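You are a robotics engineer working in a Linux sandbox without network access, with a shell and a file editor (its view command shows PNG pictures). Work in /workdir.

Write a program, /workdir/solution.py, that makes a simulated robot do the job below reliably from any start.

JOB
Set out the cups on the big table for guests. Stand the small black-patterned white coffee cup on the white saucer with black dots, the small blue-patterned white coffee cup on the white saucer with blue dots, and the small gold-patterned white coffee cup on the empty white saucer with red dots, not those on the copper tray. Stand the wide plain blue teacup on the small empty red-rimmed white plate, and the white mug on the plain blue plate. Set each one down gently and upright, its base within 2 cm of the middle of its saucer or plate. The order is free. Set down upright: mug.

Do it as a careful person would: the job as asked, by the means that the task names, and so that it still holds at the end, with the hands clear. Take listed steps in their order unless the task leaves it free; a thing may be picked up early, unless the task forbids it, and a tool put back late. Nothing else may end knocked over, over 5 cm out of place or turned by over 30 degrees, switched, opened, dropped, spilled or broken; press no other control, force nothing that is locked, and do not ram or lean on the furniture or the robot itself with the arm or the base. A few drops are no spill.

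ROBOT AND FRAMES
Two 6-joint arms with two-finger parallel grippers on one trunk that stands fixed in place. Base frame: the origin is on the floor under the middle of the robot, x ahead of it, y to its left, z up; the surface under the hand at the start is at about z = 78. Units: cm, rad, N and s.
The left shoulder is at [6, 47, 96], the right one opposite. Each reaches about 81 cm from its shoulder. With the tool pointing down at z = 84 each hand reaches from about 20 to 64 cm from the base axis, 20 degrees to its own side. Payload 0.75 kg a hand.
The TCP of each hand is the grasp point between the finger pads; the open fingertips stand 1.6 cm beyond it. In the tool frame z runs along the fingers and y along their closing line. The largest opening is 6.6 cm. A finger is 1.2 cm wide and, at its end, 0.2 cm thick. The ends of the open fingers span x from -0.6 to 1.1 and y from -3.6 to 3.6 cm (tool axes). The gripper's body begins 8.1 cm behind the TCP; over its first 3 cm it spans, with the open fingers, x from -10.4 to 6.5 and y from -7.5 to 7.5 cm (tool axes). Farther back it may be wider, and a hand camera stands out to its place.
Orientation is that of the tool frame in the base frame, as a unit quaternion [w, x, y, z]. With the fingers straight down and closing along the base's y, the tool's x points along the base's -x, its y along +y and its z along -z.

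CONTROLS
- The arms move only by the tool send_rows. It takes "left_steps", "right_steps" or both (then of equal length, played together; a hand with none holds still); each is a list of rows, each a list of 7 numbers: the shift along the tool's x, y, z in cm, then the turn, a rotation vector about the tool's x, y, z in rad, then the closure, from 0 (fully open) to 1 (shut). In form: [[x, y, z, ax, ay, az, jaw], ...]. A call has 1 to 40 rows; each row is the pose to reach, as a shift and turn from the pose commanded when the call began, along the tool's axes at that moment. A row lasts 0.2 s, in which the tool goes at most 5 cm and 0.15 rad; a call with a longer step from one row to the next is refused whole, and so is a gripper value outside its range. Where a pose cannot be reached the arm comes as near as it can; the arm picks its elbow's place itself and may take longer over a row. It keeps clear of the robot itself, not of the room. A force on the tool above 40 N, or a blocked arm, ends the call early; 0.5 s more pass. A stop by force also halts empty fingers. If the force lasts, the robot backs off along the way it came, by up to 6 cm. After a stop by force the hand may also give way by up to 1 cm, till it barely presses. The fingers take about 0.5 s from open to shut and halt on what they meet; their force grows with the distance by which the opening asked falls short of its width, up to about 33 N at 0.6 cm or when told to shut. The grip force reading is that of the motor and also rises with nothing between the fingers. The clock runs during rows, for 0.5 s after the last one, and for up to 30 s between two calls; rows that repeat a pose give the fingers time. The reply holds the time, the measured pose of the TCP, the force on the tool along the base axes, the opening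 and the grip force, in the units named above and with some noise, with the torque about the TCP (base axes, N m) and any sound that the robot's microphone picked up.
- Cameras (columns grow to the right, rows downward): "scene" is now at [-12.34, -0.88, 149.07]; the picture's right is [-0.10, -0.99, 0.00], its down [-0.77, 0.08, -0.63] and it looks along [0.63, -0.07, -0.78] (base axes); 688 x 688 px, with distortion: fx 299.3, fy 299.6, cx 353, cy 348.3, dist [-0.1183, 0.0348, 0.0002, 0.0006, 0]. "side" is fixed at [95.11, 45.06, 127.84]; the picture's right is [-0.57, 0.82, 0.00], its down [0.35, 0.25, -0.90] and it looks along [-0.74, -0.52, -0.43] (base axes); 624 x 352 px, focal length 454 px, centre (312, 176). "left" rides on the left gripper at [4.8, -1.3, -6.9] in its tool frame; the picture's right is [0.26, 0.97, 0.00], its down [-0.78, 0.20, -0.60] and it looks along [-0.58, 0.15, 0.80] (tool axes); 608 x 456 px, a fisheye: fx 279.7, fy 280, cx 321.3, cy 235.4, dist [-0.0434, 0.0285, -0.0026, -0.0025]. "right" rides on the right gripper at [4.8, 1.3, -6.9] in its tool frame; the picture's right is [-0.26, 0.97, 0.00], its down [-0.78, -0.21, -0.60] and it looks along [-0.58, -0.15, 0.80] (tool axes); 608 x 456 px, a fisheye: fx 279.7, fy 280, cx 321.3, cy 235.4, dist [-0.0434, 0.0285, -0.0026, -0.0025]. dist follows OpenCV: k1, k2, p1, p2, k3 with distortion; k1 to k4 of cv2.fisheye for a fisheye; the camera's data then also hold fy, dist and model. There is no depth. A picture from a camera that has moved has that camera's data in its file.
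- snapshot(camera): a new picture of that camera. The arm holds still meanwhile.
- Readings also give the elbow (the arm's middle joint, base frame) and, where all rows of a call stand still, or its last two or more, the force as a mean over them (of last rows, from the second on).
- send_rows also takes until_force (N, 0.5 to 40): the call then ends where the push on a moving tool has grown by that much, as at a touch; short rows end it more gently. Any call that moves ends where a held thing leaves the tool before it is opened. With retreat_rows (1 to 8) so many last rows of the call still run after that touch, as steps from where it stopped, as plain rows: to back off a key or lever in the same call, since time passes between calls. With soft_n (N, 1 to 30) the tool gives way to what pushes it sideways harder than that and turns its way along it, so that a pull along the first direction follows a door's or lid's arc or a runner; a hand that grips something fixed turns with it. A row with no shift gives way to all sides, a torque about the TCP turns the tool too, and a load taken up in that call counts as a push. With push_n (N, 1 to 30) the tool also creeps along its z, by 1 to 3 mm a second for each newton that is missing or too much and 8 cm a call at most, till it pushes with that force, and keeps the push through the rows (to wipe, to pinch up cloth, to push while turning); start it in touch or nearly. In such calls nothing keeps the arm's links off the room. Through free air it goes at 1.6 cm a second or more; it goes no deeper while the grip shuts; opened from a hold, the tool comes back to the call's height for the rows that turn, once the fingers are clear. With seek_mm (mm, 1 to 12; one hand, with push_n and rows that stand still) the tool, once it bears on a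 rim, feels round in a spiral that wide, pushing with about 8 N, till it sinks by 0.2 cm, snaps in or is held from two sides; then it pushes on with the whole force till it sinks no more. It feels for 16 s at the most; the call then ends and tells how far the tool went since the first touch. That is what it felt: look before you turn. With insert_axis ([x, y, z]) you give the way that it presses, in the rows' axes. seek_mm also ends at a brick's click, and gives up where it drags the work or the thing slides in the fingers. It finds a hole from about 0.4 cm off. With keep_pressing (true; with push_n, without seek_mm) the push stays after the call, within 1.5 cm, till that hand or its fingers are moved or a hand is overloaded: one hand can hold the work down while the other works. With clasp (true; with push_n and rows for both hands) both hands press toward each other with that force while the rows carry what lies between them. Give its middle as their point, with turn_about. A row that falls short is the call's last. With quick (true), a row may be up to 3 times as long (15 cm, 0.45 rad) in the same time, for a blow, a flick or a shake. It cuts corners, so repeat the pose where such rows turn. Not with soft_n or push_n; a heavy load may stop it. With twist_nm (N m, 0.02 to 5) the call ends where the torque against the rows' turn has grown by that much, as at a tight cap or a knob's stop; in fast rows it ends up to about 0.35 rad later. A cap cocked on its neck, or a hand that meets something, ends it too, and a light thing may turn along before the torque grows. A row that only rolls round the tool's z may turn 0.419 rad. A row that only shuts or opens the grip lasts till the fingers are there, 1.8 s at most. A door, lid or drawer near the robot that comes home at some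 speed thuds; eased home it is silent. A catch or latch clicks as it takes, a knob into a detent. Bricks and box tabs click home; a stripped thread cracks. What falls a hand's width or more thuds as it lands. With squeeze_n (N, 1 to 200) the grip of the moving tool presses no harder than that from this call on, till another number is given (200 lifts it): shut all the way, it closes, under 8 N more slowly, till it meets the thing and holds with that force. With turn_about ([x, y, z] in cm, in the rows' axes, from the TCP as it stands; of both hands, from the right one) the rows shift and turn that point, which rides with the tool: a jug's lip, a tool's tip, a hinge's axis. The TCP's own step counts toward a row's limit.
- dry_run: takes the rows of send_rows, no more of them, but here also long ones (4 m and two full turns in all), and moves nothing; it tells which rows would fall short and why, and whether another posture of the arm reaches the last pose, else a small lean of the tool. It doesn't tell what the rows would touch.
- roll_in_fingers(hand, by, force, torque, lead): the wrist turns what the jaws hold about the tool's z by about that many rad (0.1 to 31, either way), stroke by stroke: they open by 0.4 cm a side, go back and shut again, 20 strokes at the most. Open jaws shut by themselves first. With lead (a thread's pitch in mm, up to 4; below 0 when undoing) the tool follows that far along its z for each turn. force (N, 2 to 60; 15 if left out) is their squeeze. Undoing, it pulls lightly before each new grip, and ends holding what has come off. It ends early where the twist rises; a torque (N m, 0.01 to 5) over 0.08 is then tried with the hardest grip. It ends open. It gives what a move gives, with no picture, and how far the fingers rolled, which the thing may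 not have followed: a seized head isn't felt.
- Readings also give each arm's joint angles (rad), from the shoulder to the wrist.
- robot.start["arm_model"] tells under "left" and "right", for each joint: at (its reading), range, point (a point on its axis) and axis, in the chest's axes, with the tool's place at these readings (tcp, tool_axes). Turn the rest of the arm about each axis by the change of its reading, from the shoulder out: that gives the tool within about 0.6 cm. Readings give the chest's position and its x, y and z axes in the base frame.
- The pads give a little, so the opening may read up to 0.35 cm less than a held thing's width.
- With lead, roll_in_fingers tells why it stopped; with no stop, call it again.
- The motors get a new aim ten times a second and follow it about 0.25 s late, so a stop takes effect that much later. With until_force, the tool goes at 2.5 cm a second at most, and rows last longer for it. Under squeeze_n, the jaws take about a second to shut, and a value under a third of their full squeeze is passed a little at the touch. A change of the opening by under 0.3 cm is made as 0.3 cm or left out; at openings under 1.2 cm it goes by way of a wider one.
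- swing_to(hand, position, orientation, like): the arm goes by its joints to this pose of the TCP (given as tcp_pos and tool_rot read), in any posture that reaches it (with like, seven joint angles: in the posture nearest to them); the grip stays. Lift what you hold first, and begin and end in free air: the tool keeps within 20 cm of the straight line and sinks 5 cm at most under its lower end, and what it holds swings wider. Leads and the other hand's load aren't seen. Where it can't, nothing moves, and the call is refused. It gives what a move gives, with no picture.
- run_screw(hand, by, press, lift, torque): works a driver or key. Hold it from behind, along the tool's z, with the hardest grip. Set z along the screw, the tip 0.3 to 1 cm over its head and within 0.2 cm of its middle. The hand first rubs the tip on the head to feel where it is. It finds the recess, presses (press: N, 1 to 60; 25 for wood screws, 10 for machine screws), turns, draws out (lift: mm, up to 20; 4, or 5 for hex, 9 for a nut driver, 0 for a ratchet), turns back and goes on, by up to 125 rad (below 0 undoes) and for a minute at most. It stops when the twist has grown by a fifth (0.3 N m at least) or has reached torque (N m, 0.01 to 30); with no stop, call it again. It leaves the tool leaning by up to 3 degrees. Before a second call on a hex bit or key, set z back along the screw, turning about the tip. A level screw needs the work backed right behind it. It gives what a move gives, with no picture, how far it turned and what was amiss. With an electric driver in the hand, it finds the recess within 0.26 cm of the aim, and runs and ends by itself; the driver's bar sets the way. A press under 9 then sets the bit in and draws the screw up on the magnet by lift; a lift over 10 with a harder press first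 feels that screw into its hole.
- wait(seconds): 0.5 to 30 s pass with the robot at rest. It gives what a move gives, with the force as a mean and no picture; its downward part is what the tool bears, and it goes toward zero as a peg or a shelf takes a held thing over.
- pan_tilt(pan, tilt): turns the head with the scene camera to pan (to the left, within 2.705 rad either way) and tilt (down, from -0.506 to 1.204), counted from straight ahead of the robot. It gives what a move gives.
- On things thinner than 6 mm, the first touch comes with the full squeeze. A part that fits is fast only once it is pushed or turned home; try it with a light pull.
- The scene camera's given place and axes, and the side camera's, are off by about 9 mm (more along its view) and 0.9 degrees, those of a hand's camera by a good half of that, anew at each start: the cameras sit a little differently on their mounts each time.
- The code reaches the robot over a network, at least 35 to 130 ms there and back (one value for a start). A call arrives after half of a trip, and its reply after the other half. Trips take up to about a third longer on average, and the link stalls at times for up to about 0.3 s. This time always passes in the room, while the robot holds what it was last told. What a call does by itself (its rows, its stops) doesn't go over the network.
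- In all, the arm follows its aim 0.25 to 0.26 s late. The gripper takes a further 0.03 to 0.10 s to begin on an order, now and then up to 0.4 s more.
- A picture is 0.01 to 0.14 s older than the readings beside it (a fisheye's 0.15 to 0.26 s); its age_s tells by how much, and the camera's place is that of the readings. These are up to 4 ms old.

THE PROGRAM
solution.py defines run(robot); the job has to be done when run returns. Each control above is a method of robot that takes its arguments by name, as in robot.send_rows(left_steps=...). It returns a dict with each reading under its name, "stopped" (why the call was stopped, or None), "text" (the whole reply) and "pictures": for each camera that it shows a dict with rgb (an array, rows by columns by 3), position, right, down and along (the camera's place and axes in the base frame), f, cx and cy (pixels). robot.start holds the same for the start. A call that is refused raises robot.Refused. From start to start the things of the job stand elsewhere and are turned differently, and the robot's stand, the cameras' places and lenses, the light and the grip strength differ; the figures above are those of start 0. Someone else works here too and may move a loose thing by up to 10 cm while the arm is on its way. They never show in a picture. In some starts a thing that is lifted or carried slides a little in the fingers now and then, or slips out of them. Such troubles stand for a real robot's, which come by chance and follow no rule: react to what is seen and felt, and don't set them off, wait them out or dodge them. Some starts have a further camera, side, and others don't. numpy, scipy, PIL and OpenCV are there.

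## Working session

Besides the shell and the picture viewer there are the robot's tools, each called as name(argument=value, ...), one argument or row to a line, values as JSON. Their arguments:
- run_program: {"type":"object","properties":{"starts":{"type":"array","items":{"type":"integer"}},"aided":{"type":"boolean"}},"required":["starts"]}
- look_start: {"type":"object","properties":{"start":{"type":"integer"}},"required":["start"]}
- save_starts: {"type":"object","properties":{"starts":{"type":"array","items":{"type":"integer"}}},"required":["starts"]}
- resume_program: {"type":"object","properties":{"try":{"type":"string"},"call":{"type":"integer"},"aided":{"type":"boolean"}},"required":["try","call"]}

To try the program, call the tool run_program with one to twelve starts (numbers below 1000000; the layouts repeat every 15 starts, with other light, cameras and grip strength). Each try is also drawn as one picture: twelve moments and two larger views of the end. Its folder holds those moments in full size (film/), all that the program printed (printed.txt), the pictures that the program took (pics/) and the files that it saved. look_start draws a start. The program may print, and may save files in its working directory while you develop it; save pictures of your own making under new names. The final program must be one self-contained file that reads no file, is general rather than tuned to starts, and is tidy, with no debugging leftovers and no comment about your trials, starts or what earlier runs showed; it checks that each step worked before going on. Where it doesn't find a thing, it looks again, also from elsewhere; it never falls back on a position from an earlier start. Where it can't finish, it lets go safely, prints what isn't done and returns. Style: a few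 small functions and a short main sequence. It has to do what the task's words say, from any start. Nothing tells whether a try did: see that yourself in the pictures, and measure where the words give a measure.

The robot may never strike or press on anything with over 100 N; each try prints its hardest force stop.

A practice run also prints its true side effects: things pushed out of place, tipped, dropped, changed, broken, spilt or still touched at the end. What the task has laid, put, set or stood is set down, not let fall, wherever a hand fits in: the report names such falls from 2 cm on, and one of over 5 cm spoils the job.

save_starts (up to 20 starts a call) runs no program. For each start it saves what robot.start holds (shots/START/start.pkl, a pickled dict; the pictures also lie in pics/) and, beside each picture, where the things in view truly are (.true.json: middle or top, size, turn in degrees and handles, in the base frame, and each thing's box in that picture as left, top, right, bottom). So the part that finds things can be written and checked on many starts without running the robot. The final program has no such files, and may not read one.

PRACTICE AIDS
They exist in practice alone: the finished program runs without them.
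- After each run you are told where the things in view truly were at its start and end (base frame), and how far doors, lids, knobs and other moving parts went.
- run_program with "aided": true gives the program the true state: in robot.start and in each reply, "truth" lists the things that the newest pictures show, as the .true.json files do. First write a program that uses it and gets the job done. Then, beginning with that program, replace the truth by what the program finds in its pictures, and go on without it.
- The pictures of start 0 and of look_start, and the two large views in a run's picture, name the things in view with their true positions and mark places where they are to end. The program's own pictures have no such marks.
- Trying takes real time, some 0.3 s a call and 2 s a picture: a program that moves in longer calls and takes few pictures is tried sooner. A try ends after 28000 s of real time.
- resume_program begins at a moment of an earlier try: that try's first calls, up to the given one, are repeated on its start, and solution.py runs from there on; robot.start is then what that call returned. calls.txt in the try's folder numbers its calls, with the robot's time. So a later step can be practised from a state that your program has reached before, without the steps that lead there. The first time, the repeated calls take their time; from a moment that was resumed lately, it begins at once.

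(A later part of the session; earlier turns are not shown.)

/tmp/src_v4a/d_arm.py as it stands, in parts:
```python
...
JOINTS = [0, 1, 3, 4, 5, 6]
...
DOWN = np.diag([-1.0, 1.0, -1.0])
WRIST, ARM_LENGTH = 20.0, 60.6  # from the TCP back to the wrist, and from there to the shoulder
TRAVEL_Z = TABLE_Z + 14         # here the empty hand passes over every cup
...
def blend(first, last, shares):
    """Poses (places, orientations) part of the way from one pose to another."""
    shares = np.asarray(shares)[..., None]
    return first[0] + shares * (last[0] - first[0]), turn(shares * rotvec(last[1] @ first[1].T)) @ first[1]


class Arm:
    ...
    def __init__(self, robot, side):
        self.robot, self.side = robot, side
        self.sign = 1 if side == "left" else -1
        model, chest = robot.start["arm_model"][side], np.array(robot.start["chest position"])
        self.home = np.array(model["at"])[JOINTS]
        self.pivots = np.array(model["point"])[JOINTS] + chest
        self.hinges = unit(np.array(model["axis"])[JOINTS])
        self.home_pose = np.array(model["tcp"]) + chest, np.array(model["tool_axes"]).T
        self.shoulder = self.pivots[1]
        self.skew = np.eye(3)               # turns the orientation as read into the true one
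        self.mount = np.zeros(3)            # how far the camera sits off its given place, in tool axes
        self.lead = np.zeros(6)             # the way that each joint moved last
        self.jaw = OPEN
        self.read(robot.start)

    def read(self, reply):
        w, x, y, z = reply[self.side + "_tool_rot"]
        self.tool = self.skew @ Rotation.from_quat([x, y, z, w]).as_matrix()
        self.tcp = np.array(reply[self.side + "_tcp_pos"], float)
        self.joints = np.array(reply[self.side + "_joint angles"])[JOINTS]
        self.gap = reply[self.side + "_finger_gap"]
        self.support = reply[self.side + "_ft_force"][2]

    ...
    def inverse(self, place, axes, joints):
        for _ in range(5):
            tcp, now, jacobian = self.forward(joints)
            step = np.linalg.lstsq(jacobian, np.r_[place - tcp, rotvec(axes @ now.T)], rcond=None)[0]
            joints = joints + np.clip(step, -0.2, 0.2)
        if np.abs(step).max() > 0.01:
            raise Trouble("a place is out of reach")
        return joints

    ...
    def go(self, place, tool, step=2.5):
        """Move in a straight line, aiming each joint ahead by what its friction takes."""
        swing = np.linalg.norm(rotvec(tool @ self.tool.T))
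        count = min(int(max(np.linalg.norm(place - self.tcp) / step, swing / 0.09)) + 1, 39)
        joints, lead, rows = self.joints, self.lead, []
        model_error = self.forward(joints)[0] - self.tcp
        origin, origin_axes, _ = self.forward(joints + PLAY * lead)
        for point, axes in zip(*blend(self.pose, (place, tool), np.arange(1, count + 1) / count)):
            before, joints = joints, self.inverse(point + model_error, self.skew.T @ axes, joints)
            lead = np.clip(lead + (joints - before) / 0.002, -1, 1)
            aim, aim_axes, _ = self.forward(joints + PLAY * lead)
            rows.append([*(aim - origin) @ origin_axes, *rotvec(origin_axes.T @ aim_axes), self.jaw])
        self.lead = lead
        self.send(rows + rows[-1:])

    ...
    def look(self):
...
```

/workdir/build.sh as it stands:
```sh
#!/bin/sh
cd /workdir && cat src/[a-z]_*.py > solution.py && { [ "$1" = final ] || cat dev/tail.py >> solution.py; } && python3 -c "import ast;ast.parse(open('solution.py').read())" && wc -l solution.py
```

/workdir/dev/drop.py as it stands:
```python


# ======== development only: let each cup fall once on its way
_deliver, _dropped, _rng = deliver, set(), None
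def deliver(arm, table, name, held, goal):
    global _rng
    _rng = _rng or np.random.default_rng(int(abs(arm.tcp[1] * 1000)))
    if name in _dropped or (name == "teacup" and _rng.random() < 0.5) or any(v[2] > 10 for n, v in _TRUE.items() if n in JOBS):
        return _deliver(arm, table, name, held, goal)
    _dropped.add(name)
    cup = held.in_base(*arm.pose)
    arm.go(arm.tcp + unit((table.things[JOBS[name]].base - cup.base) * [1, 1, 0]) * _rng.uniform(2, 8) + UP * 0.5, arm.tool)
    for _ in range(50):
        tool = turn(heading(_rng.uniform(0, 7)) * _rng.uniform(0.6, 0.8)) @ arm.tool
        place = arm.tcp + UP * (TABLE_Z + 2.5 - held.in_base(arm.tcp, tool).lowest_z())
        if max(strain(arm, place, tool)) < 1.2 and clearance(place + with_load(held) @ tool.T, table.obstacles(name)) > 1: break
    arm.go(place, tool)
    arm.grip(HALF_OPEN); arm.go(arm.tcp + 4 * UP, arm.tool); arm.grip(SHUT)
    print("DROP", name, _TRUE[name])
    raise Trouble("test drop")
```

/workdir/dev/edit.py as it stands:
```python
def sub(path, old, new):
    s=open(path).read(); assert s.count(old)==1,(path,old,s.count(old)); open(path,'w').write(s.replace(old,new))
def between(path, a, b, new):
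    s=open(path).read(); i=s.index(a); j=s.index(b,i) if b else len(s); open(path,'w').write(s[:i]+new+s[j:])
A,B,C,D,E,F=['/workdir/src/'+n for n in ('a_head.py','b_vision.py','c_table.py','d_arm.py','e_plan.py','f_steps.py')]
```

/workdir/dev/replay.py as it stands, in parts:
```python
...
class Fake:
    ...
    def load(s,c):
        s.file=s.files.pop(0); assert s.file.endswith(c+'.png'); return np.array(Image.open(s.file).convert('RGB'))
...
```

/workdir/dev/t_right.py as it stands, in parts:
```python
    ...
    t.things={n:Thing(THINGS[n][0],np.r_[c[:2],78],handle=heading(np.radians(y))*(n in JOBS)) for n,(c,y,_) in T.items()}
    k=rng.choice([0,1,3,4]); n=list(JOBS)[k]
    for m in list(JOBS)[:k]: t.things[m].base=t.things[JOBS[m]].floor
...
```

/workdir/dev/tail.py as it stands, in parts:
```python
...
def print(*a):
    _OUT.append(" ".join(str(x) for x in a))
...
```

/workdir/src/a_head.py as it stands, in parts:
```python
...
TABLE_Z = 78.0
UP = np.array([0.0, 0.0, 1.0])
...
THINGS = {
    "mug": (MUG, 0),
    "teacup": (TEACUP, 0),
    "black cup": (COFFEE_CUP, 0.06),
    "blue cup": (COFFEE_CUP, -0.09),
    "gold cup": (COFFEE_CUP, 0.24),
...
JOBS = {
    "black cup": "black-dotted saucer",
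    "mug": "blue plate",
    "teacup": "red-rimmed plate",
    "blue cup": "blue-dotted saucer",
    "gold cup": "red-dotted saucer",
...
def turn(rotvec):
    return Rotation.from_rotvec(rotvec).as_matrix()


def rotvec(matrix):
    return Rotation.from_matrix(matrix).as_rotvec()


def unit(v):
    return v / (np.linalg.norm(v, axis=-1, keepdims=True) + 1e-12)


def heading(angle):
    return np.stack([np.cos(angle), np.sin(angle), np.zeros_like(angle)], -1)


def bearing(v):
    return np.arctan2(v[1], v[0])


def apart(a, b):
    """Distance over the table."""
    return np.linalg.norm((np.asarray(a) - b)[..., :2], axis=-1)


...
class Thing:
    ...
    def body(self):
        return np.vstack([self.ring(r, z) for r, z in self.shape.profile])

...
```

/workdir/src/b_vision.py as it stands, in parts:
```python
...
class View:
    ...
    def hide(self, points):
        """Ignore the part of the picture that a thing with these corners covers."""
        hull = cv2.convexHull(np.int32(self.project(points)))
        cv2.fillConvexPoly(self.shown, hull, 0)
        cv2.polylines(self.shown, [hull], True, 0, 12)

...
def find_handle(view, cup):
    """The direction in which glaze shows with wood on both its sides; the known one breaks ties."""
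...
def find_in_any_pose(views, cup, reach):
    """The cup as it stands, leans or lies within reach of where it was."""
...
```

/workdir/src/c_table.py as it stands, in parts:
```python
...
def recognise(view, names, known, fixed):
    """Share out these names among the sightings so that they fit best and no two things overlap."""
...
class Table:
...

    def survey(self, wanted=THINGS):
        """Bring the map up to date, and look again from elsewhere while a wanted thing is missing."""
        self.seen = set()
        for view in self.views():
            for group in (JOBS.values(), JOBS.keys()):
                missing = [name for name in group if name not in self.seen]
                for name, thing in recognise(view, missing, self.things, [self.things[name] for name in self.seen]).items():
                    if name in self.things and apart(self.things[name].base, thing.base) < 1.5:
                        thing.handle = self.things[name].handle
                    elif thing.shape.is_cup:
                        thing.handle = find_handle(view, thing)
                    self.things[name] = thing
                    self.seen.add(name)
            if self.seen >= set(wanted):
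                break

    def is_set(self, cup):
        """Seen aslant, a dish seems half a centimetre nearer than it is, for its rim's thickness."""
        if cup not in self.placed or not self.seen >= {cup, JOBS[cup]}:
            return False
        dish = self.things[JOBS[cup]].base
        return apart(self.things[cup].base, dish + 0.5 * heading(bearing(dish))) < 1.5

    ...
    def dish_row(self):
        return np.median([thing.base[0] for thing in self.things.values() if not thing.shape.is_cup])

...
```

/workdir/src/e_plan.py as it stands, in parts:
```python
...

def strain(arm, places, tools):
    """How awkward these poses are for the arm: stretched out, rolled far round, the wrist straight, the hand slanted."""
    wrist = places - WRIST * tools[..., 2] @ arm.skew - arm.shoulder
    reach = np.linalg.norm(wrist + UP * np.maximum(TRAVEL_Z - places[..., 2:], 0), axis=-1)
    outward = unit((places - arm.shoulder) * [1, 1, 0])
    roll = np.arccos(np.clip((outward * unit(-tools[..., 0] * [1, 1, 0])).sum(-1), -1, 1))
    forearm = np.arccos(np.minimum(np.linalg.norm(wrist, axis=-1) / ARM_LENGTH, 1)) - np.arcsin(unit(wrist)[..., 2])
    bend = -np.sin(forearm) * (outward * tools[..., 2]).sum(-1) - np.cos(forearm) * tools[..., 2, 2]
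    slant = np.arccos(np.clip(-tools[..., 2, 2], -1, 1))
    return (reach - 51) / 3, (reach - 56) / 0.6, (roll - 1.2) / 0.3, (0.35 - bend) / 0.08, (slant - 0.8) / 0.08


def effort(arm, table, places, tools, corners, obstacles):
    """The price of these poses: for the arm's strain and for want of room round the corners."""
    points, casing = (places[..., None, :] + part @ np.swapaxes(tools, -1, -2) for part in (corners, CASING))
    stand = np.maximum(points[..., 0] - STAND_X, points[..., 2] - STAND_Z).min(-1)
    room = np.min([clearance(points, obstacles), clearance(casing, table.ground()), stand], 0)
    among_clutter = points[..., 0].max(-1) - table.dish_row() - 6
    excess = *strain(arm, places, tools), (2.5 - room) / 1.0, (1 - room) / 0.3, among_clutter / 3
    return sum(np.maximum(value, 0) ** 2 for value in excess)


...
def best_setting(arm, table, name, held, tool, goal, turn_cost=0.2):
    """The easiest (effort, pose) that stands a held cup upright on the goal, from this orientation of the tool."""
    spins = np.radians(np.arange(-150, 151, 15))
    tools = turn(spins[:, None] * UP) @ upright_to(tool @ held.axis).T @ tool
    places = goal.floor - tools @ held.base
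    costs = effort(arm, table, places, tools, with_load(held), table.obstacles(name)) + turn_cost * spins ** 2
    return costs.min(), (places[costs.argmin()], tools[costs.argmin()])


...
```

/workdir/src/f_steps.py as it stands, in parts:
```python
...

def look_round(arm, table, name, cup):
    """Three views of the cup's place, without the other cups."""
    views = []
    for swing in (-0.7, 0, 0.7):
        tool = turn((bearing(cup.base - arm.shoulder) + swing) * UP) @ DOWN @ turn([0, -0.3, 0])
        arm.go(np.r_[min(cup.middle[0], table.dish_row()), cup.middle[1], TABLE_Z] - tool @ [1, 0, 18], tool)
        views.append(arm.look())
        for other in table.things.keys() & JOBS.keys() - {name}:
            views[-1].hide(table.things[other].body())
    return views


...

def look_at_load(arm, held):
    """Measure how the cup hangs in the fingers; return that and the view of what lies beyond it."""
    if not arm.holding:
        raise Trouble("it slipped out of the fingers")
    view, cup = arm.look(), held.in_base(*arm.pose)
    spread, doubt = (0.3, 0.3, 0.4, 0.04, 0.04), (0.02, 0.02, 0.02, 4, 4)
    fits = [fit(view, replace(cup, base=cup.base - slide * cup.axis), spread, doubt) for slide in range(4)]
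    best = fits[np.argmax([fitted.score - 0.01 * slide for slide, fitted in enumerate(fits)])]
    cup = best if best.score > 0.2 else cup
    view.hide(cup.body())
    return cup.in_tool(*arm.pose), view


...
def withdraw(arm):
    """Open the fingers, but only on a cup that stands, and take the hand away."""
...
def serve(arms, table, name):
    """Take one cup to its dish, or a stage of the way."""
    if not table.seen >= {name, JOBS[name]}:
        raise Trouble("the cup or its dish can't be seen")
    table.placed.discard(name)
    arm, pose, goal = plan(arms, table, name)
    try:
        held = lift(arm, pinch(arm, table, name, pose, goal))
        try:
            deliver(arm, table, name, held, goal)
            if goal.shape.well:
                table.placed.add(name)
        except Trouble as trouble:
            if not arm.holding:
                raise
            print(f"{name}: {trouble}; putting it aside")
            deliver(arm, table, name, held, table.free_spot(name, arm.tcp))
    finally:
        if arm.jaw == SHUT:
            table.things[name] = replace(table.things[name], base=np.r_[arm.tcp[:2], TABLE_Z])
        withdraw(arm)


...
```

View /tmp/v.png

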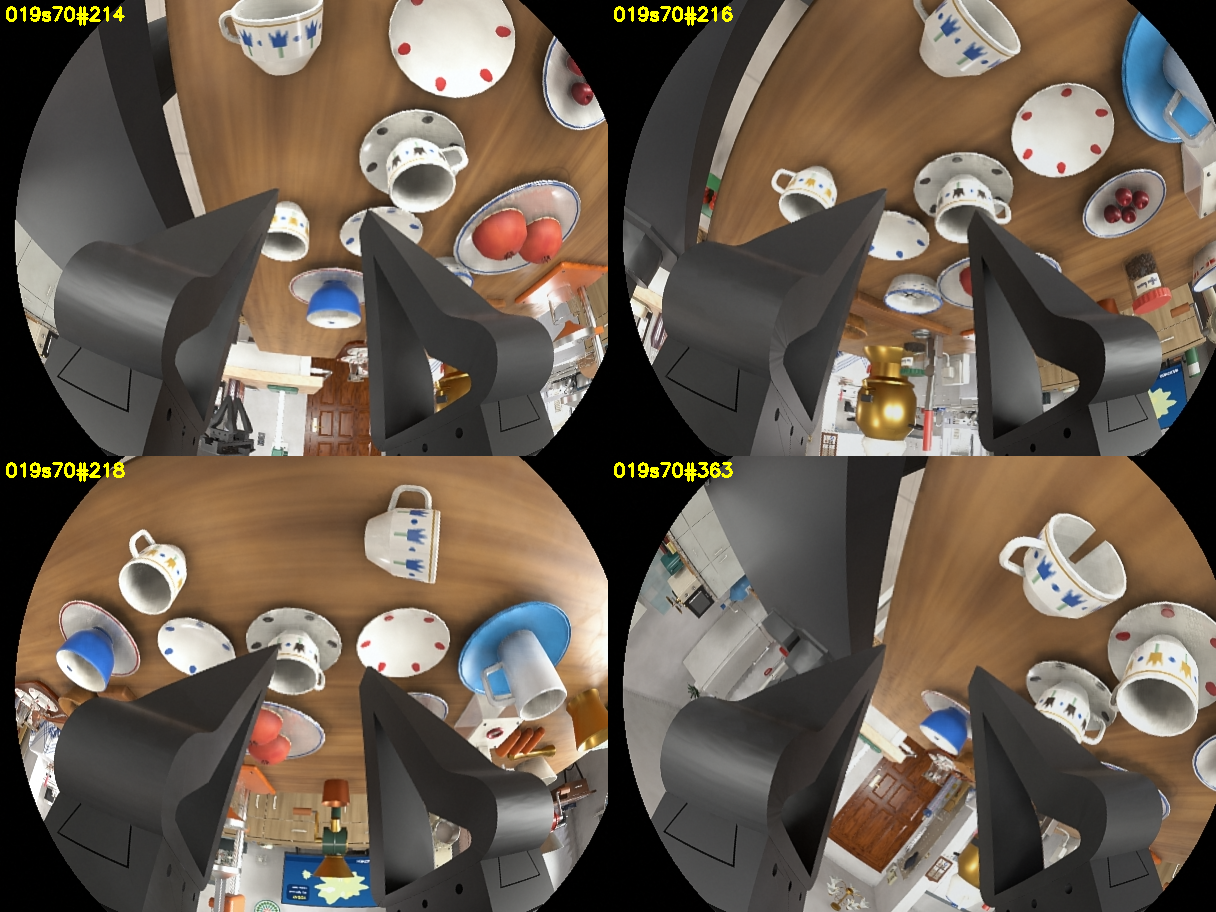

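```bash
cd /workdir; python3 - <<'E'
import pickle,glob,numpy as np
lo=np.full(7,9.);hi=-lo;n=0
for f in glob.glob('runs/01[137]_start*/log.pkl'):
    for k,kw,r in pickle.load(open(f,'rb'))['log']:
        if k=='send_rows':
            for s in('left','right'): lo=np.minimum(lo,r[s+'_joint angles']);hi=np.maximum(hi,r[s+'_joint angles'])
            if 'at its end' in r['text']: n+=1
print(lo,hi,n)
E
cat > /tmp/e.py <<'E'
exec(open('/workdir/dev/edit.py').read())
sub(D,'''        self.pivots =''','''        self.limits = np.array(model["range"])[JOINTS].T
        self.pivots =''')
sub(D,'''        if np.abs(step).max() > 0.01:
''','''        if np.abs(step).max() > 0.01 or np.any(joints != np.clip(joints, *self.limits)):
''')
sub(D,'''        count = min(int(''','''        if swing > 2.2:     # by way of the unrolled wrist, or it might wind up
            middle = (self.tcp + place) / 2
            self.go(middle, turn(bearing(middle - self.shoulder) * UP) @ DOWN, step)
            swing = np.linalg.norm(rotvec(tool @ self.tool.T))
        count = min(int(''')
between(E,'''def strain(''','''def effort(''','''def twist(arm, places, tools):
    """How far beyond an easy roll the wrist is in these poses."""
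    outward = unit((places - arm.shoulder) * [1, 1, 0])
    roll = np.arccos(np.clip((outward * unit(-tools[..., 0] * [1, 1, 0])).sum(-1), -1, 1))
    return (roll - 1.2) / 0.3


def strain(arm, places, tools):
    """How awkward these poses are for the arm: stretched out, rolled far round, the wrist straight, the hand slanted."""
    wrist = places - WRIST * tools[..., 2] @ arm.skew - arm.shoulder
    reach = np.linalg.norm(wrist + UP * np.maximum(TRAVEL_Z - places[..., 2:], 0), axis=-1)
    outward = unit((places - arm.shoulder) * [1, 1, 0])
    forearm = np.arccos(np.minimum(np.linalg.norm(wrist, axis=-1) / ARM_LENGTH, 1)) - np.arcsin(unit(wrist)[..., 2])
    bend = -np.sin(forearm) * (outward * tools[..., 2]).sum(-1) - np.cos(forearm) * tools[..., 2, 2]
    slant = np.arccos(np.clip(-tools[..., 2, 2], -1, 1))
    return (reach - 51) / 3, (reach - 56) / 0.6, twist(arm, places, tools), (0.35 - bend) / 0.08, (slant - 0.8) / 0.08


''')
sub(E,'''turn_cost * spins ** 2
''','''turn_cost * spins ** 2
    costs += np.maximum(twist(arm, *blend((places, tool), (places, tools), 0.5)) - 3, 0) ** 4
''')
between(C,'''    def survey(''','''    def is_set''','''    def survey(self, wanted=THINGS):
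        """Bring the map of all that stands up to date, and look again from elsewhere while a wanted thing is missing."""
        self.seen = set()
        fallen = {name for name, thing in self.things.items() if thing.fallen}
        for view in self.views():
            for group in (JOBS.values(), JOBS.keys()):
                missing = [name for name in group if name not in self.seen | fallen]
                for name, thing in recognise(view, missing, self.things, [self.things[name] for name in self.seen]).items():
                    if name in self.things and apart(self.things[name].base, thing.base) < 1.5:
                        thing.handle = self.things[name].handle
                    elif thing.shape.is_cup:
                        thing.handle = find_handle(view, thing)
                    self.things[name] = thing
                    self.seen.add(name)
            if self.seen | fallen >= set(wanted):
                break

''')
between(F,'''def look_round''','''def look_at_load''','''def look_round(arm, table, name, cup, distance):
    """Three views of the cup's place, without the other cups."""
    views = []
    for swing in (-0.7, 0, 0.7):
        tool = turn((bearing(cup.base - arm.shoulder) + swing) * UP) @ DOWN @ turn([0, -0.3, 0])
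        arm.go(np.r_[min(cup.middle[0], table.dish_row()), cup.middle[1], TABLE_Z] - tool @ [0, 0, distance], tool)
        views.append(arm.look())
        for other in table.things.keys() & JOBS.keys() - {name}:
            views[-1].hide(table.things[other].body())
    return views


def examine(arms, table, name):
    """Find out whether a cup that is missing or gives trouble has fallen over, and how it lies."""
    cup = table.things[name]
    table.things[name] = replace(cup, axis=UP)
    arm = min(arms, key=lambda arm: apart(arm.shoulder, cup.base))
    try:
        for distance, reach in ((24, 12), (18, 2.4)):
            cup = find_in_any_pose(look_round(arm, table, name, cup, distance), cup, reach)
    finally:
        withdraw(arm)
    if cup.score > 0.47 and (cup.fallen or name not in table.seen):
        table.things[name] = cup
        table.seen.add(name)


''')
sub(F,'''            table.things[name] = replace(table.things[name], base=np.r_[arm.tcp[:2], TABLE_Z])
''','''            axis = table.things[name].axis if arm.holding else heading(0.0)     # a lost cup may lie anyhow
            table.things[name] = replace(table.things[name], base=np.r_[arm.tcp[:2], TABLE_Z] - 2.5 * (axis - UP * axis[2]), axis=axis)
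''')
E
python3 /tmp/e.py; grep -n "def blend" -A5 src/d_arm.py
```

```text
[ 0.    -0.7    0.     0.634 -0.714  0.157 -2.08 ] [1.382 0.969 0.    2.674 1.693 1.801 1.691] 0
19:def blend(first, last, shares):
20-    """Poses (places, orientations) part of the way from one pose to another."""
21-    shares = np.asarray(shares)[..., None]
22-    return first[0] + shares * (last[0] - first[0]), turn(shares * rotvec(last[1] @ first[1].T)) @ first[1]
23-
24-
```

```bash
cd /workdir; cat > /tmp/e.py <<'E'
exec(open('/workdir/dev/edit.py').read())
sub(F,'np.r_[arm.tcp[:2], TABLE_Z] - 2.5 * (axis - UP * axis[2]), axis=axis)','np.r_[arm.tcp[:2], TABLE_Z], axis=axis)')
E
python3 /tmp/e.py; ./build.sh; export OMP_NUM_THREADS=1 OPENBLAS_NUM_THREADS=1; sed -i 's/^    k=rng.choice(\[0,1,3,4\])/    t.edge=24 if t.dish_row()>46 else 21; k=rng.choice([0,1,3,4])/' dev/t_right.py; (python3 dev/t_plan.py 0 > /tmp/p0b & python3 dev/t_right.py 1 > /tmp/p1; wait); diff /tmp/p0 /tmp/p0b | grep '^>' ; cat /tmp/p1; cat dev/drop.py >> solution.py
```

```text
1077 solution.py
> 0 blaR20:3 mugL1:0 teaR7:0 bluR30:8 golL30:5
> 1 blaR10:1 mugL1:0 teaR7:0 bluR30:6 golR1:0> golL20:2
> 2 blaR20:3 mugL1:0 teaR7:0 bluR20:6 golL20:4
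> 3 blaR20:3 mugL1:0 teaR7:0 bluR30:6 golL20:5
> 5 blaL20:2 mugL1:0 teaR7:0 bluR30:5 golL30:8
> 6 blaR30:4 mugL1:0 teaR7:0 bluL1:0> bluR10:1 golL30:5
> 8 blaR20:3 mugL1:0 teaR7:0 bluR10:5 golR10:1> golL20:3
> 9 blaR20:3 mugL1:0 teaR7:0 bluL1:0> bluR10:3 golR1:0> golL10:1
> 10 blaR20:3 mugL1:0 teaR7:0 bluR20:4 golL30:6
> 11 blaL10:1 mugL1:0 teaR7:0 bluL1:0> bluR20:2 golL30:6
> 14 blaR20:3 mugL1:0 teaR7:0 bluR30:6 golR1:0> golL10:1
{(True, 89): '9/12', (False, 66): '8/8', (False, 87): '12/13', (False, 71): '12/12'}
```

run_program(
  starts=[66,70,71,73,74],
  aided=true,
)

```text
start 66: the program ran to its end; ended at 1021 s after 395 calls; force stops 0; side effects: coffee cup tipped; picture: runs/020_start66/film.png
truly, at the start (base frame, cm): black patterned coffee cup middle [30.5, -2.6, 80.6], turned -100.0 degrees; black patterned coffee saucer middle [45.2, -0.9, 78.8], turned 87.0 degrees; blue patterned coffee cup middle [23.2, 17.6, 80.6], turned -70.0 degrees; blue patterned coffee saucer middle [43.0, -12.3, 78.8], turned -90.0 degrees; gold patterned coffee cup middle [28.3, -12.6, 80.6], turned -73.0 degrees; tea saucer middle [43.0, 11.7, 78.8], turned -90.0 degrees; teacup middle [26.6, -38.6, 81.1], turned -90.0 degrees; meze plate middle [40.5, -32.4, 79.0], turned 90.0 degrees; mug middle [27.2, 30.6, 82.3], turned -90.0 degrees; blue dessert plate middle [41.9, 33.5, 79.0], turned 94.0 degrees; cherry stoner plunger middle [56.5, 29.0, 96.2], slid to -0.0 (shut 0.0, open 4.6); sugar cube middle [55.0, -19.1, 79.1], turned -91.0 degrees; sugar cube middle [55.0, -21.0, 79.1], turned -92.0 degrees; sugar cube middle [55.0, -22.9, 79.1], turned -90.0 degrees; pomegranate half middle [58.9, -8.0, 81.1], turned -90.0 degrees; sugar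 bowl middle [56.0, -21.2, 79.8], turned -90.0 degrees
truly, at the end (base frame, cm): black patterned coffee cup middle [45.7, -2.1, 81.1], turned -53.0 degrees; black patterned coffee saucer middle [45.2, -0.9, 78.8], turned 87.0 degrees; blue patterned coffee cup middle [42.8, -13.2, 81.1], turned -72.0 degrees; blue patterned coffee saucer middle [43.0, -12.3, 78.8], turned -90.0 degrees; gold patterned coffee cup middle [26.6, -11.5, 80.2], turned -64.0 degrees; tea saucer middle [43.0, 11.7, 78.8], turned -90.0 degrees; teacup middle [40.6, -33.6, 81.8], turned -89.0 degrees; meze plate middle [40.5, -32.4, 79.0], turned 90.0 degrees; mug middle [42.2, 32.1, 83.0], turned -68.0 degrees; blue dessert plate middle [41.9, 33.5, 79.0], turned 94.0 degrees; walnut middle [53.2, -47.8, 79.9], turned -97.0 degrees; cherry stoner plunger middle [56.5, 29.0, 96.2], slid to -0.0 (shut 0.0, open 4.6); walnut middle [57.0, -45.9, 79.8], turned -179.0 degrees; wooden walnut bowl middle [57.0, -48.7, 80.1], turned -90.0 degrees; brass mortar middle [56.0, 54.0, 82.3], turned -90.0 degrees; walnut middle [57.6, -51.5, 79.9], turned 1.0 degrees
truly, parts that move: cherry stoner plunger slides from 0 (shut) to 46 (open) mm: -0 at the start, -0 to -0 on the way, -0 at the end
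DROP black cup (array([35.6, -2. , 77.6]), -131.0, 87)
black cup: test drop
black cup: the fingers missed it
DROP mug (array([28.53, 38.89, 78.05]), -84.0, 0)
mug: test drop
mug: the cup or its dish can't be seen
DROP blue cup (array([22.47, 17.62, 78.  ]), -74.0, 0)
blue cup: test drop
DROP gold cup (array([ 26.6, -11.5,  77.6]), -64.0, 87)
gold cup: test drop
gold cup: the cup or its dish can't be seen
gold cup: no safe grip was found
gold cup: no safe grip was found
gold cup: no safe grip was found
gold cup: no safe grip was found
Not done: the gold cup on the red-dotted saucer.

start 70: the program ran to its end; ended at 860 s after 371 calls; force stops 0; side effects: own mug tipped; picture: runs/020_start70/film.png
truly, at the start (base frame, cm): black patterned coffee cup middle [28.4, -0.6, 80.6], turned 80.0 degrees; black patterned coffee saucer middle [43.0, -0.3, 78.8], turned -90.0 degrees; blue patterned coffee cup middle [26.9, 9.9, 80.6], turned 158.0 degrees; blue patterned coffee saucer middle [43.0, -12.3, 78.8], turned -90.0 degrees; gold patterned coffee cup middle [30.2, -11.0, 80.6], turned -179.0 degrees; tea saucer middle [43.0, 11.7, 78.8], turned -90.0 degrees; teacup middle [26.2, -34.3, 81.1], turned -90.0 degrees; meze plate middle [39.3, -27.6, 79.0], turned -90.0 degrees; mug middle [29.0, 24.1, 82.3], turned -90.0 degrees; blue dessert plate middle [43.0, 27.0, 79.0], turned -90.0 degrees; sugar cube middle [55.0, -19.1, 79.1], turned -91.0 degrees; sugar cube middle [55.0, -21.0, 79.1], turned -92.0 degrees; sugar cube middle [55.0, -22.9, 79.1], turned -90.0 degrees; sugar bowl middle [56.0, -21.2, 79.8], turned -90.0 degrees; sugar cube middle [57.0, -19.1, 79.1], turned -93.0 degrees; sugar cube middle [57.0, -21.0, 79.1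], turned -93.0 degrees
truly, at the end (base frame, cm): black patterned coffee cup middle [43.1, 1.2, 81.1], turned 97.0 degrees; black patterned coffee saucer middle [43.1, -0.2, 78.8], turned -90.0 degrees; blue patterned coffee cup middle [42.1, -11.0, 81.1], turned 110.0 degrees; blue patterned coffee saucer middle [43.0, -12.3, 78.8], turned -90.0 degrees; gold patterned coffee cup middle [41.9, 11.4, 81.1], turned -133.0 degrees; tea saucer middle [43.0, 11.7, 78.8], turned -90.0 degrees; teacup middle [39.6, -28.6, 81.8], turned -88.0 degrees; meze plate middle [39.3, -27.6, 79.0], turned -90.0 degrees; mug middle [26.9, 16.4, 80.3], turned -57.0 degrees; blue dessert plate middle [43.4, 27.2, 79.0], turned -91.0 degrees; cherry stoner plunger middle [56.5, 29.0, 96.2], slid to -0.0 (shut 0.0, open 4.6); walnut middle [53.2, -47.8, 79.9], turned -97.0 degrees; walnut middle [57.0, -45.9, 79.8], turned -179.0 degrees; wooden walnut bowl middle [57.0, -48.7, 80.1], turned -90.0 degrees; brass mortar middle [56.0, 54.0, 82.3], turned -90.0 degrees; walnut middle [57.6, -51.5, 79.9], turned 1.0 degrees
truly, parts that move: cherry stoner plunger slides from 0 (shut) to 46 (open) mm: -0 at the start, -0 to -0 on the way, -0 at the end
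DROP black cup (array([36.47, -1.84, 78.  ]), 81.0, 0)
black cup: test drop
DROP mug (array([26.9 , 16.4 , 76.05]), -57.0, 89)
mug: test drop
mug: the cup or its dish can't be seen
mug: the cup or its dish can't be seen
mug: the cup or its dish can't be seen
mug: the cup or its dish can't be seen
mug: the cup or its dish can't be seen
Not done: the mug on the blue plate.

start 71: the program ran to its end; ended at 1111 s after 448 calls; force stops 0; side effects: coffee cup tipped; picture: runs/020_start71/film.png
truly, at the start (base frame, cm): black patterned coffee cup middle [24.2, 3.2, 80.6], turned 67.0 degrees; black patterned coffee saucer middle [39.6, 5.0, 78.8], turned -86.0 degrees; blue patterned coffee cup middle [29.0, 14.9, 80.6], turned -90.0 degrees; blue patterned coffee saucer middle [43.0, -7.3, 78.8], turned -90.0 degrees; gold patterned coffee cup middle [26.7, -8.3, 80.6], turned 89.0 degrees; tea saucer middle [43.0, 16.7, 78.8], turned -90.0 degrees; teacup middle [23.0, -21.8, 81.1], turned -90.0 degrees; meze plate middle [41.0, -21.0, 79.0], turned -90.0 degrees; mug middle [23.6, 25.8, 82.3], turned -90.0 degrees; blue dessert plate middle [43.0, 32.0, 79.0], turned -90.0 degrees; cherry stoner plunger middle [56.5, 34.0, 96.2], slid to -0.0 (shut 0.0, open 4.6); cherry middle [54.8, 20.1, 79.7], turned -36.0 degrees; cherry middle [56.9, 22.1, 79.7], turned 52.0 degrees; cherry middle [57.1, 17.9, 79.7], turned 27.0 degrees; cherry dish middle [57.0, 20.0, 79.0], turned -90.0 degrees; cherry middle [58.7, 20.0, 79.7], turned -13.0 degrees
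truly, at the end (base frame, cm): black patterned coffee cup middle [39.8, 6.3, 81.1], turned 76.0 degrees; black patterned coffee saucer middle [39.6, 5.0, 78.8], turned -86.0 degrees; blue patterned coffee cup middle [43.2, -7.7, 81.1], turned -56.0 degrees; blue patterned coffee saucer middle [43.0, -7.3, 78.8], turned -90.0 degrees; gold patterned coffee cup middle [26.8, -4.5, 80.2], turned 128.0 degrees; tea saucer middle [43.0, 16.7, 78.8], turned -90.0 degrees; teacup middle [40.9, -22.1, 81.8], turned -91.0 degrees; meze plate middle [41.0, -21.0, 79.0], turned -90.0 degrees; mug middle [43.7, 30.3, 83.0], turned -63.0 degrees; blue dessert plate middle [43.0, 32.0, 79.0], turned -90.0 degrees; cherry stoner plunger middle [56.5, 34.0, 96.2], slid to -0.0 (shut 0.0, open 4.6); walnut middle [53.2, -42.8, 79.9], turned -97.0 degrees; walnut middle [57.0, -40.9, 79.8], turned -179.0 degrees; wooden walnut bowl middle [57.0, -43.7, 80.1], turned -90.0 degrees; walnut middle [57.6, -46.5, 79.9], turned 1.0 degrees; cherry stoner middle [58.0, 34.0, 84.5], turned -90.0 degrees
truly, parts that move: cherry stoner plunger slides from 0 (shut) to 46 (open) mm: -0 at the start, -0 to -0 on the way, -0 at the end
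black cup: it is no longer where it was
DROP black cup (array([29.17, -1.62, 78.  ]), 74.0, 0)
black cup: test drop
DROP mug (array([22.04, 27.2 , 78.05]), -88.0, 0)
mug: test drop
DROP teacup (array([ 27.71, -14.5 ,  78.  ]), -95.0, 0)
teacup: test drop
teacup: the cup or its dish can't be seen
DROP blue cup (array([28.76, 17.15, 78.  ]), -94.0, 0)
blue cup: test drop
DROP gold cup (array([26.8, -4.5, 77.6]), 128.0, 87)
gold cup: test drop
gold cup: the cup or its dish can't be seen
gold cup: the cup or its dish can't be seen
gold cup: it is no longer where it was
gold cup: it is no longer where it was
gold cup: it is no longer where it was
Not done: the gold cup on the red-dotted saucer.

start 73: the program ran to its end; ended at 792 s after 331 calls; force stops 0; side effects: none; picture: runs/020_start73/film.png
truly, at the start (base frame, cm): black patterned coffee cup middle [23.8, 3.5, 80.6], turned 152.0 degrees; black patterned coffee saucer middle [43.0, 4.7, 78.8], turned -90.0 degrees; blue patterned coffee cup middle [25.0, 15.1, 80.6], turned -180.0 degrees; blue patterned coffee saucer middle [43.0, -7.3, 78.8], turned -90.0 degrees; gold patterned coffee cup middle [25.7, -6.9, 80.6], turned -43.0 degrees; tea saucer middle [43.0, 16.7, 78.8], turned -90.0 degrees; teacup middle [24.0, -22.2, 81.1], turned -90.0 degrees; meze plate middle [41.0, -21.0, 79.0], turned -90.0 degrees; mug middle [27.0, 36.0, 82.3], turned -90.0 degrees; blue dessert plate middle [43.0, 32.0, 79.0], turned -90.0 degrees; cherry stoner plunger middle [56.5, 34.0, 96.2], slid to -0.0 (shut 0.0, open 4.6); sugar cube middle [55.0, -14.1, 79.1], turned -91.0 degrees; sugar cube middle [55.0, -16.0, 79.1], turned -92.0 degrees; sugar cube middle [55.0, -17.9, 79.1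], turned -90.0 degrees; cherry middle [54.8, 20.1, 79.7], turned -36.0 degrees; sugar bowl middle [56.0, -16.2, 79.8], turned -90.0 degrees
truly, at the end (base frame, cm): black patterned coffee cup middle [42.0, 4.6, 81.1], turned -139.0 degrees; black patterned coffee saucer middle [43.0, 4.7, 78.8], turned -90.0 degrees; blue patterned coffee cup middle [42.4, -6.0, 81.1], turned 117.0 degrees; blue patterned coffee saucer middle [43.0, -7.3, 78.8], turned -90.0 degrees; gold patterned coffee cup middle [44.4, 16.6, 81.1], turned -17.0 degrees; tea saucer middle [43.0, 16.7, 78.8], turned -90.0 degrees; teacup middle [40.3, -21.9, 81.8], turned -127.0 degrees; meze plate middle [41.0, -21.0, 79.0], turned -90.0 degrees; mug middle [43.6, 30.1, 83.0], turned -70.0 degrees; blue dessert plate middle [43.0, 32.0, 79.0], turned -90.0 degrees; cherry stoner plunger middle [56.5, 34.0, 96.2], slid to -0.0 (shut 0.0, open 4.6); walnut middle [53.2, -42.8, 79.9], turned -97.0 degrees; walnut middle [57.0, -40.9, 79.8], turned -179.0 degrees; cherry stoner middle [58.0, 34.0, 84.5], turned -90.0 degrees; wooden walnut bowl middle [57.0, -43.7, 80.1], turned -90.0 degrees; walnut middle [57.6, -46.5, 79.9], turned 1.0 degrees
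truly, parts that move: cherry stoner plunger slides from 0 (shut) to 46 (open) mm: -0 at the start, -0 to -0 on the way, -0 at the end
DROP black cup (array([30.35,  4.59, 78.  ]), 179.0, 0)
black cup: test drop
DROP mug (array([27.31, 34.89, 78.05]), -83.0, 0)
mug: test drop
mug: the cup or its dish can't be seen
DROP teacup (array([ 26.36, -16.75,  78.  ]), -126.0, 0)
teacup: test drop
teacup: the cup or its dish can't be seen
DROP blue cup (array([26.84, 10.7 , 78.  ]), -173.0, 0)
blue cup: test drop
DROP gold cup (array([23.45, -2.38, 78.  ]), -58.0, 0)
gold cup: test drop

start 74: the program ran to its end; ended at 1031 s after 422 calls; force stops 0; side effects: coffee cup tipped; picture: runs/020_start74/film.png
truly, at the start (base frame, cm): black patterned coffee cup middle [28.7, 1.1, 80.6], turned 2.0 degrees; black patterned coffee saucer middle [43.0, -0.3, 78.8], turned -90.0 degrees; blue patterned coffee cup middle [27.1, 14.2, 80.6], turned -3.0 degrees; blue patterned coffee saucer middle [43.0, -12.3, 78.8], turned -90.0 degrees; gold patterned coffee cup middle [23.7, -13.6, 80.6], turned 58.0 degrees; tea saucer middle [43.0, 11.7, 78.8], turned -90.0 degrees; teacup middle [27.0, -26.9, 81.1], turned -90.0 degrees; meze plate middle [41.0, -26.0, 79.0], turned -90.0 degrees; mug middle [27.6, 27.7, 82.3], turned -90.0 degrees; blue dessert plate middle [42.2, 31.2, 79.0], turned 177.0 degrees; cherry stoner plunger middle [56.5, 29.0, 96.2], slid to -0.0 (shut 0.0, open 4.6); sugar cube middle [55.0, -19.1, 79.1], turned -91.0 degrees; sugar cube middle [55.0, -21.0, 79.1], turned -92.0 degrees; sugar cube middle [55.0, -22.9, 79.1], turned -90.0 degrees; sugar bowl middle [56.0, -21.2, 79.8], turned -90.0 degrees; cherry middle [54.8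, 15.1, 79.7], turned -36.0 degrees
truly, at the end (base frame, cm): black patterned coffee cup middle [43.8, -0.4, 81.1], turned -20.0 degrees; black patterned coffee saucer middle [43.0, -0.3, 78.8], turned -90.0 degrees; blue patterned coffee cup middle [36.3, 4.4, 80.2], turned 44.0 degrees; blue patterned coffee saucer middle [43.0, -12.3, 78.8], turned -90.0 degrees; gold patterned coffee cup middle [44.0, 12.4, 81.1], turned 31.0 degrees; tea saucer middle [43.0, 11.7, 78.8], turned -90.0 degrees; teacup middle [42.1, -27.0, 81.8], turned -51.0 degrees; meze plate middle [41.0, -26.0, 79.0], turned -90.0 degrees; mug middle [43.0, 29.5, 83.0], turned -68.0 degrees; blue dessert plate middle [42.4, 31.2, 79.0], turned 178.0 degrees; cherry stoner plunger middle [56.5, 29.0, 96.2], slid to -0.0 (shut 0.0, open 4.6); walnut middle [53.2, -47.8, 79.9], turned -97.0 degrees; brass mortar middle [56.0, 54.0, 82.3], turned -90.0 degrees; walnut middle [57.0, -45.9, 79.8], turned -179.0 degrees; wooden walnut bowl middle [57.0, -48.7, 80.1], turned -90.0 degrees; walnut middle [57.6, -51.5, 79.9], turned 1.0 degrees
truly, parts that move: cherry stoner plunger slides from 0 (shut) to 46 (open) mm: -0 at the start, -0 to -0 on the way, -0 at the end
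black cup: it is no longer where it was
DROP black cup (array([27.55,  7.69, 78.  ]), 1.0, 0)
black cup: test drop
DROP mug (array([33.  , 31.  , 77.75]), -90.0, 50)
mug: test drop
mug: stopped in row 7 (left hand): the held thing left the tool; the commanded pose is now the measured one
DROP teacup (array([ 30.79, -20.71,  78.  ]), -57.0, 0)
teacup: test drop
teacup: the cup or its dish can't be seen
DROP blue cup (array([36.3,  4.4, 77.6]), 44.0, 87)
blue cup: test drop
blue cup: no safe grip was found
blue cup: no safe grip was found
blue cup: no safe grip was found
blue cup: no safe grip was found
blue cup: no safe grip was found
Not done: the blue cup on the blue-dotted saucer.
```

```bash
cd /workdir; ls; wc -l src/*.py; cat build.sh; ls runs | tail -20
```

```text
build.sh
dev
pics
runs
shots
show.py
solution.py
src
start0
  173 src/a_head.py
  203 src/b_vision.py
  127 src/c_table.py
  179 src/d_arm.py
  119 src/e_plan.py
  194 src/f_steps.py
  995 total
#!/bin/sh
cd /workdir && cat src/[a-z]_*.py > solution.py && { [ "$1" = final ] || cat dev/tail.py >> solution.py; } && python3 -c "import ast;ast.parse(open('solution.py').read())" && wc -l solution.py
017_start59
017_start60
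017_start61
017_start62
017_start63
017_start64
018_start65
018_start66
018_start67
018_start69
019_start66
019_start68
019_start70
019_start71
019_start72
020_start66
020_start70
020_start71
020_start73
020_start74
```

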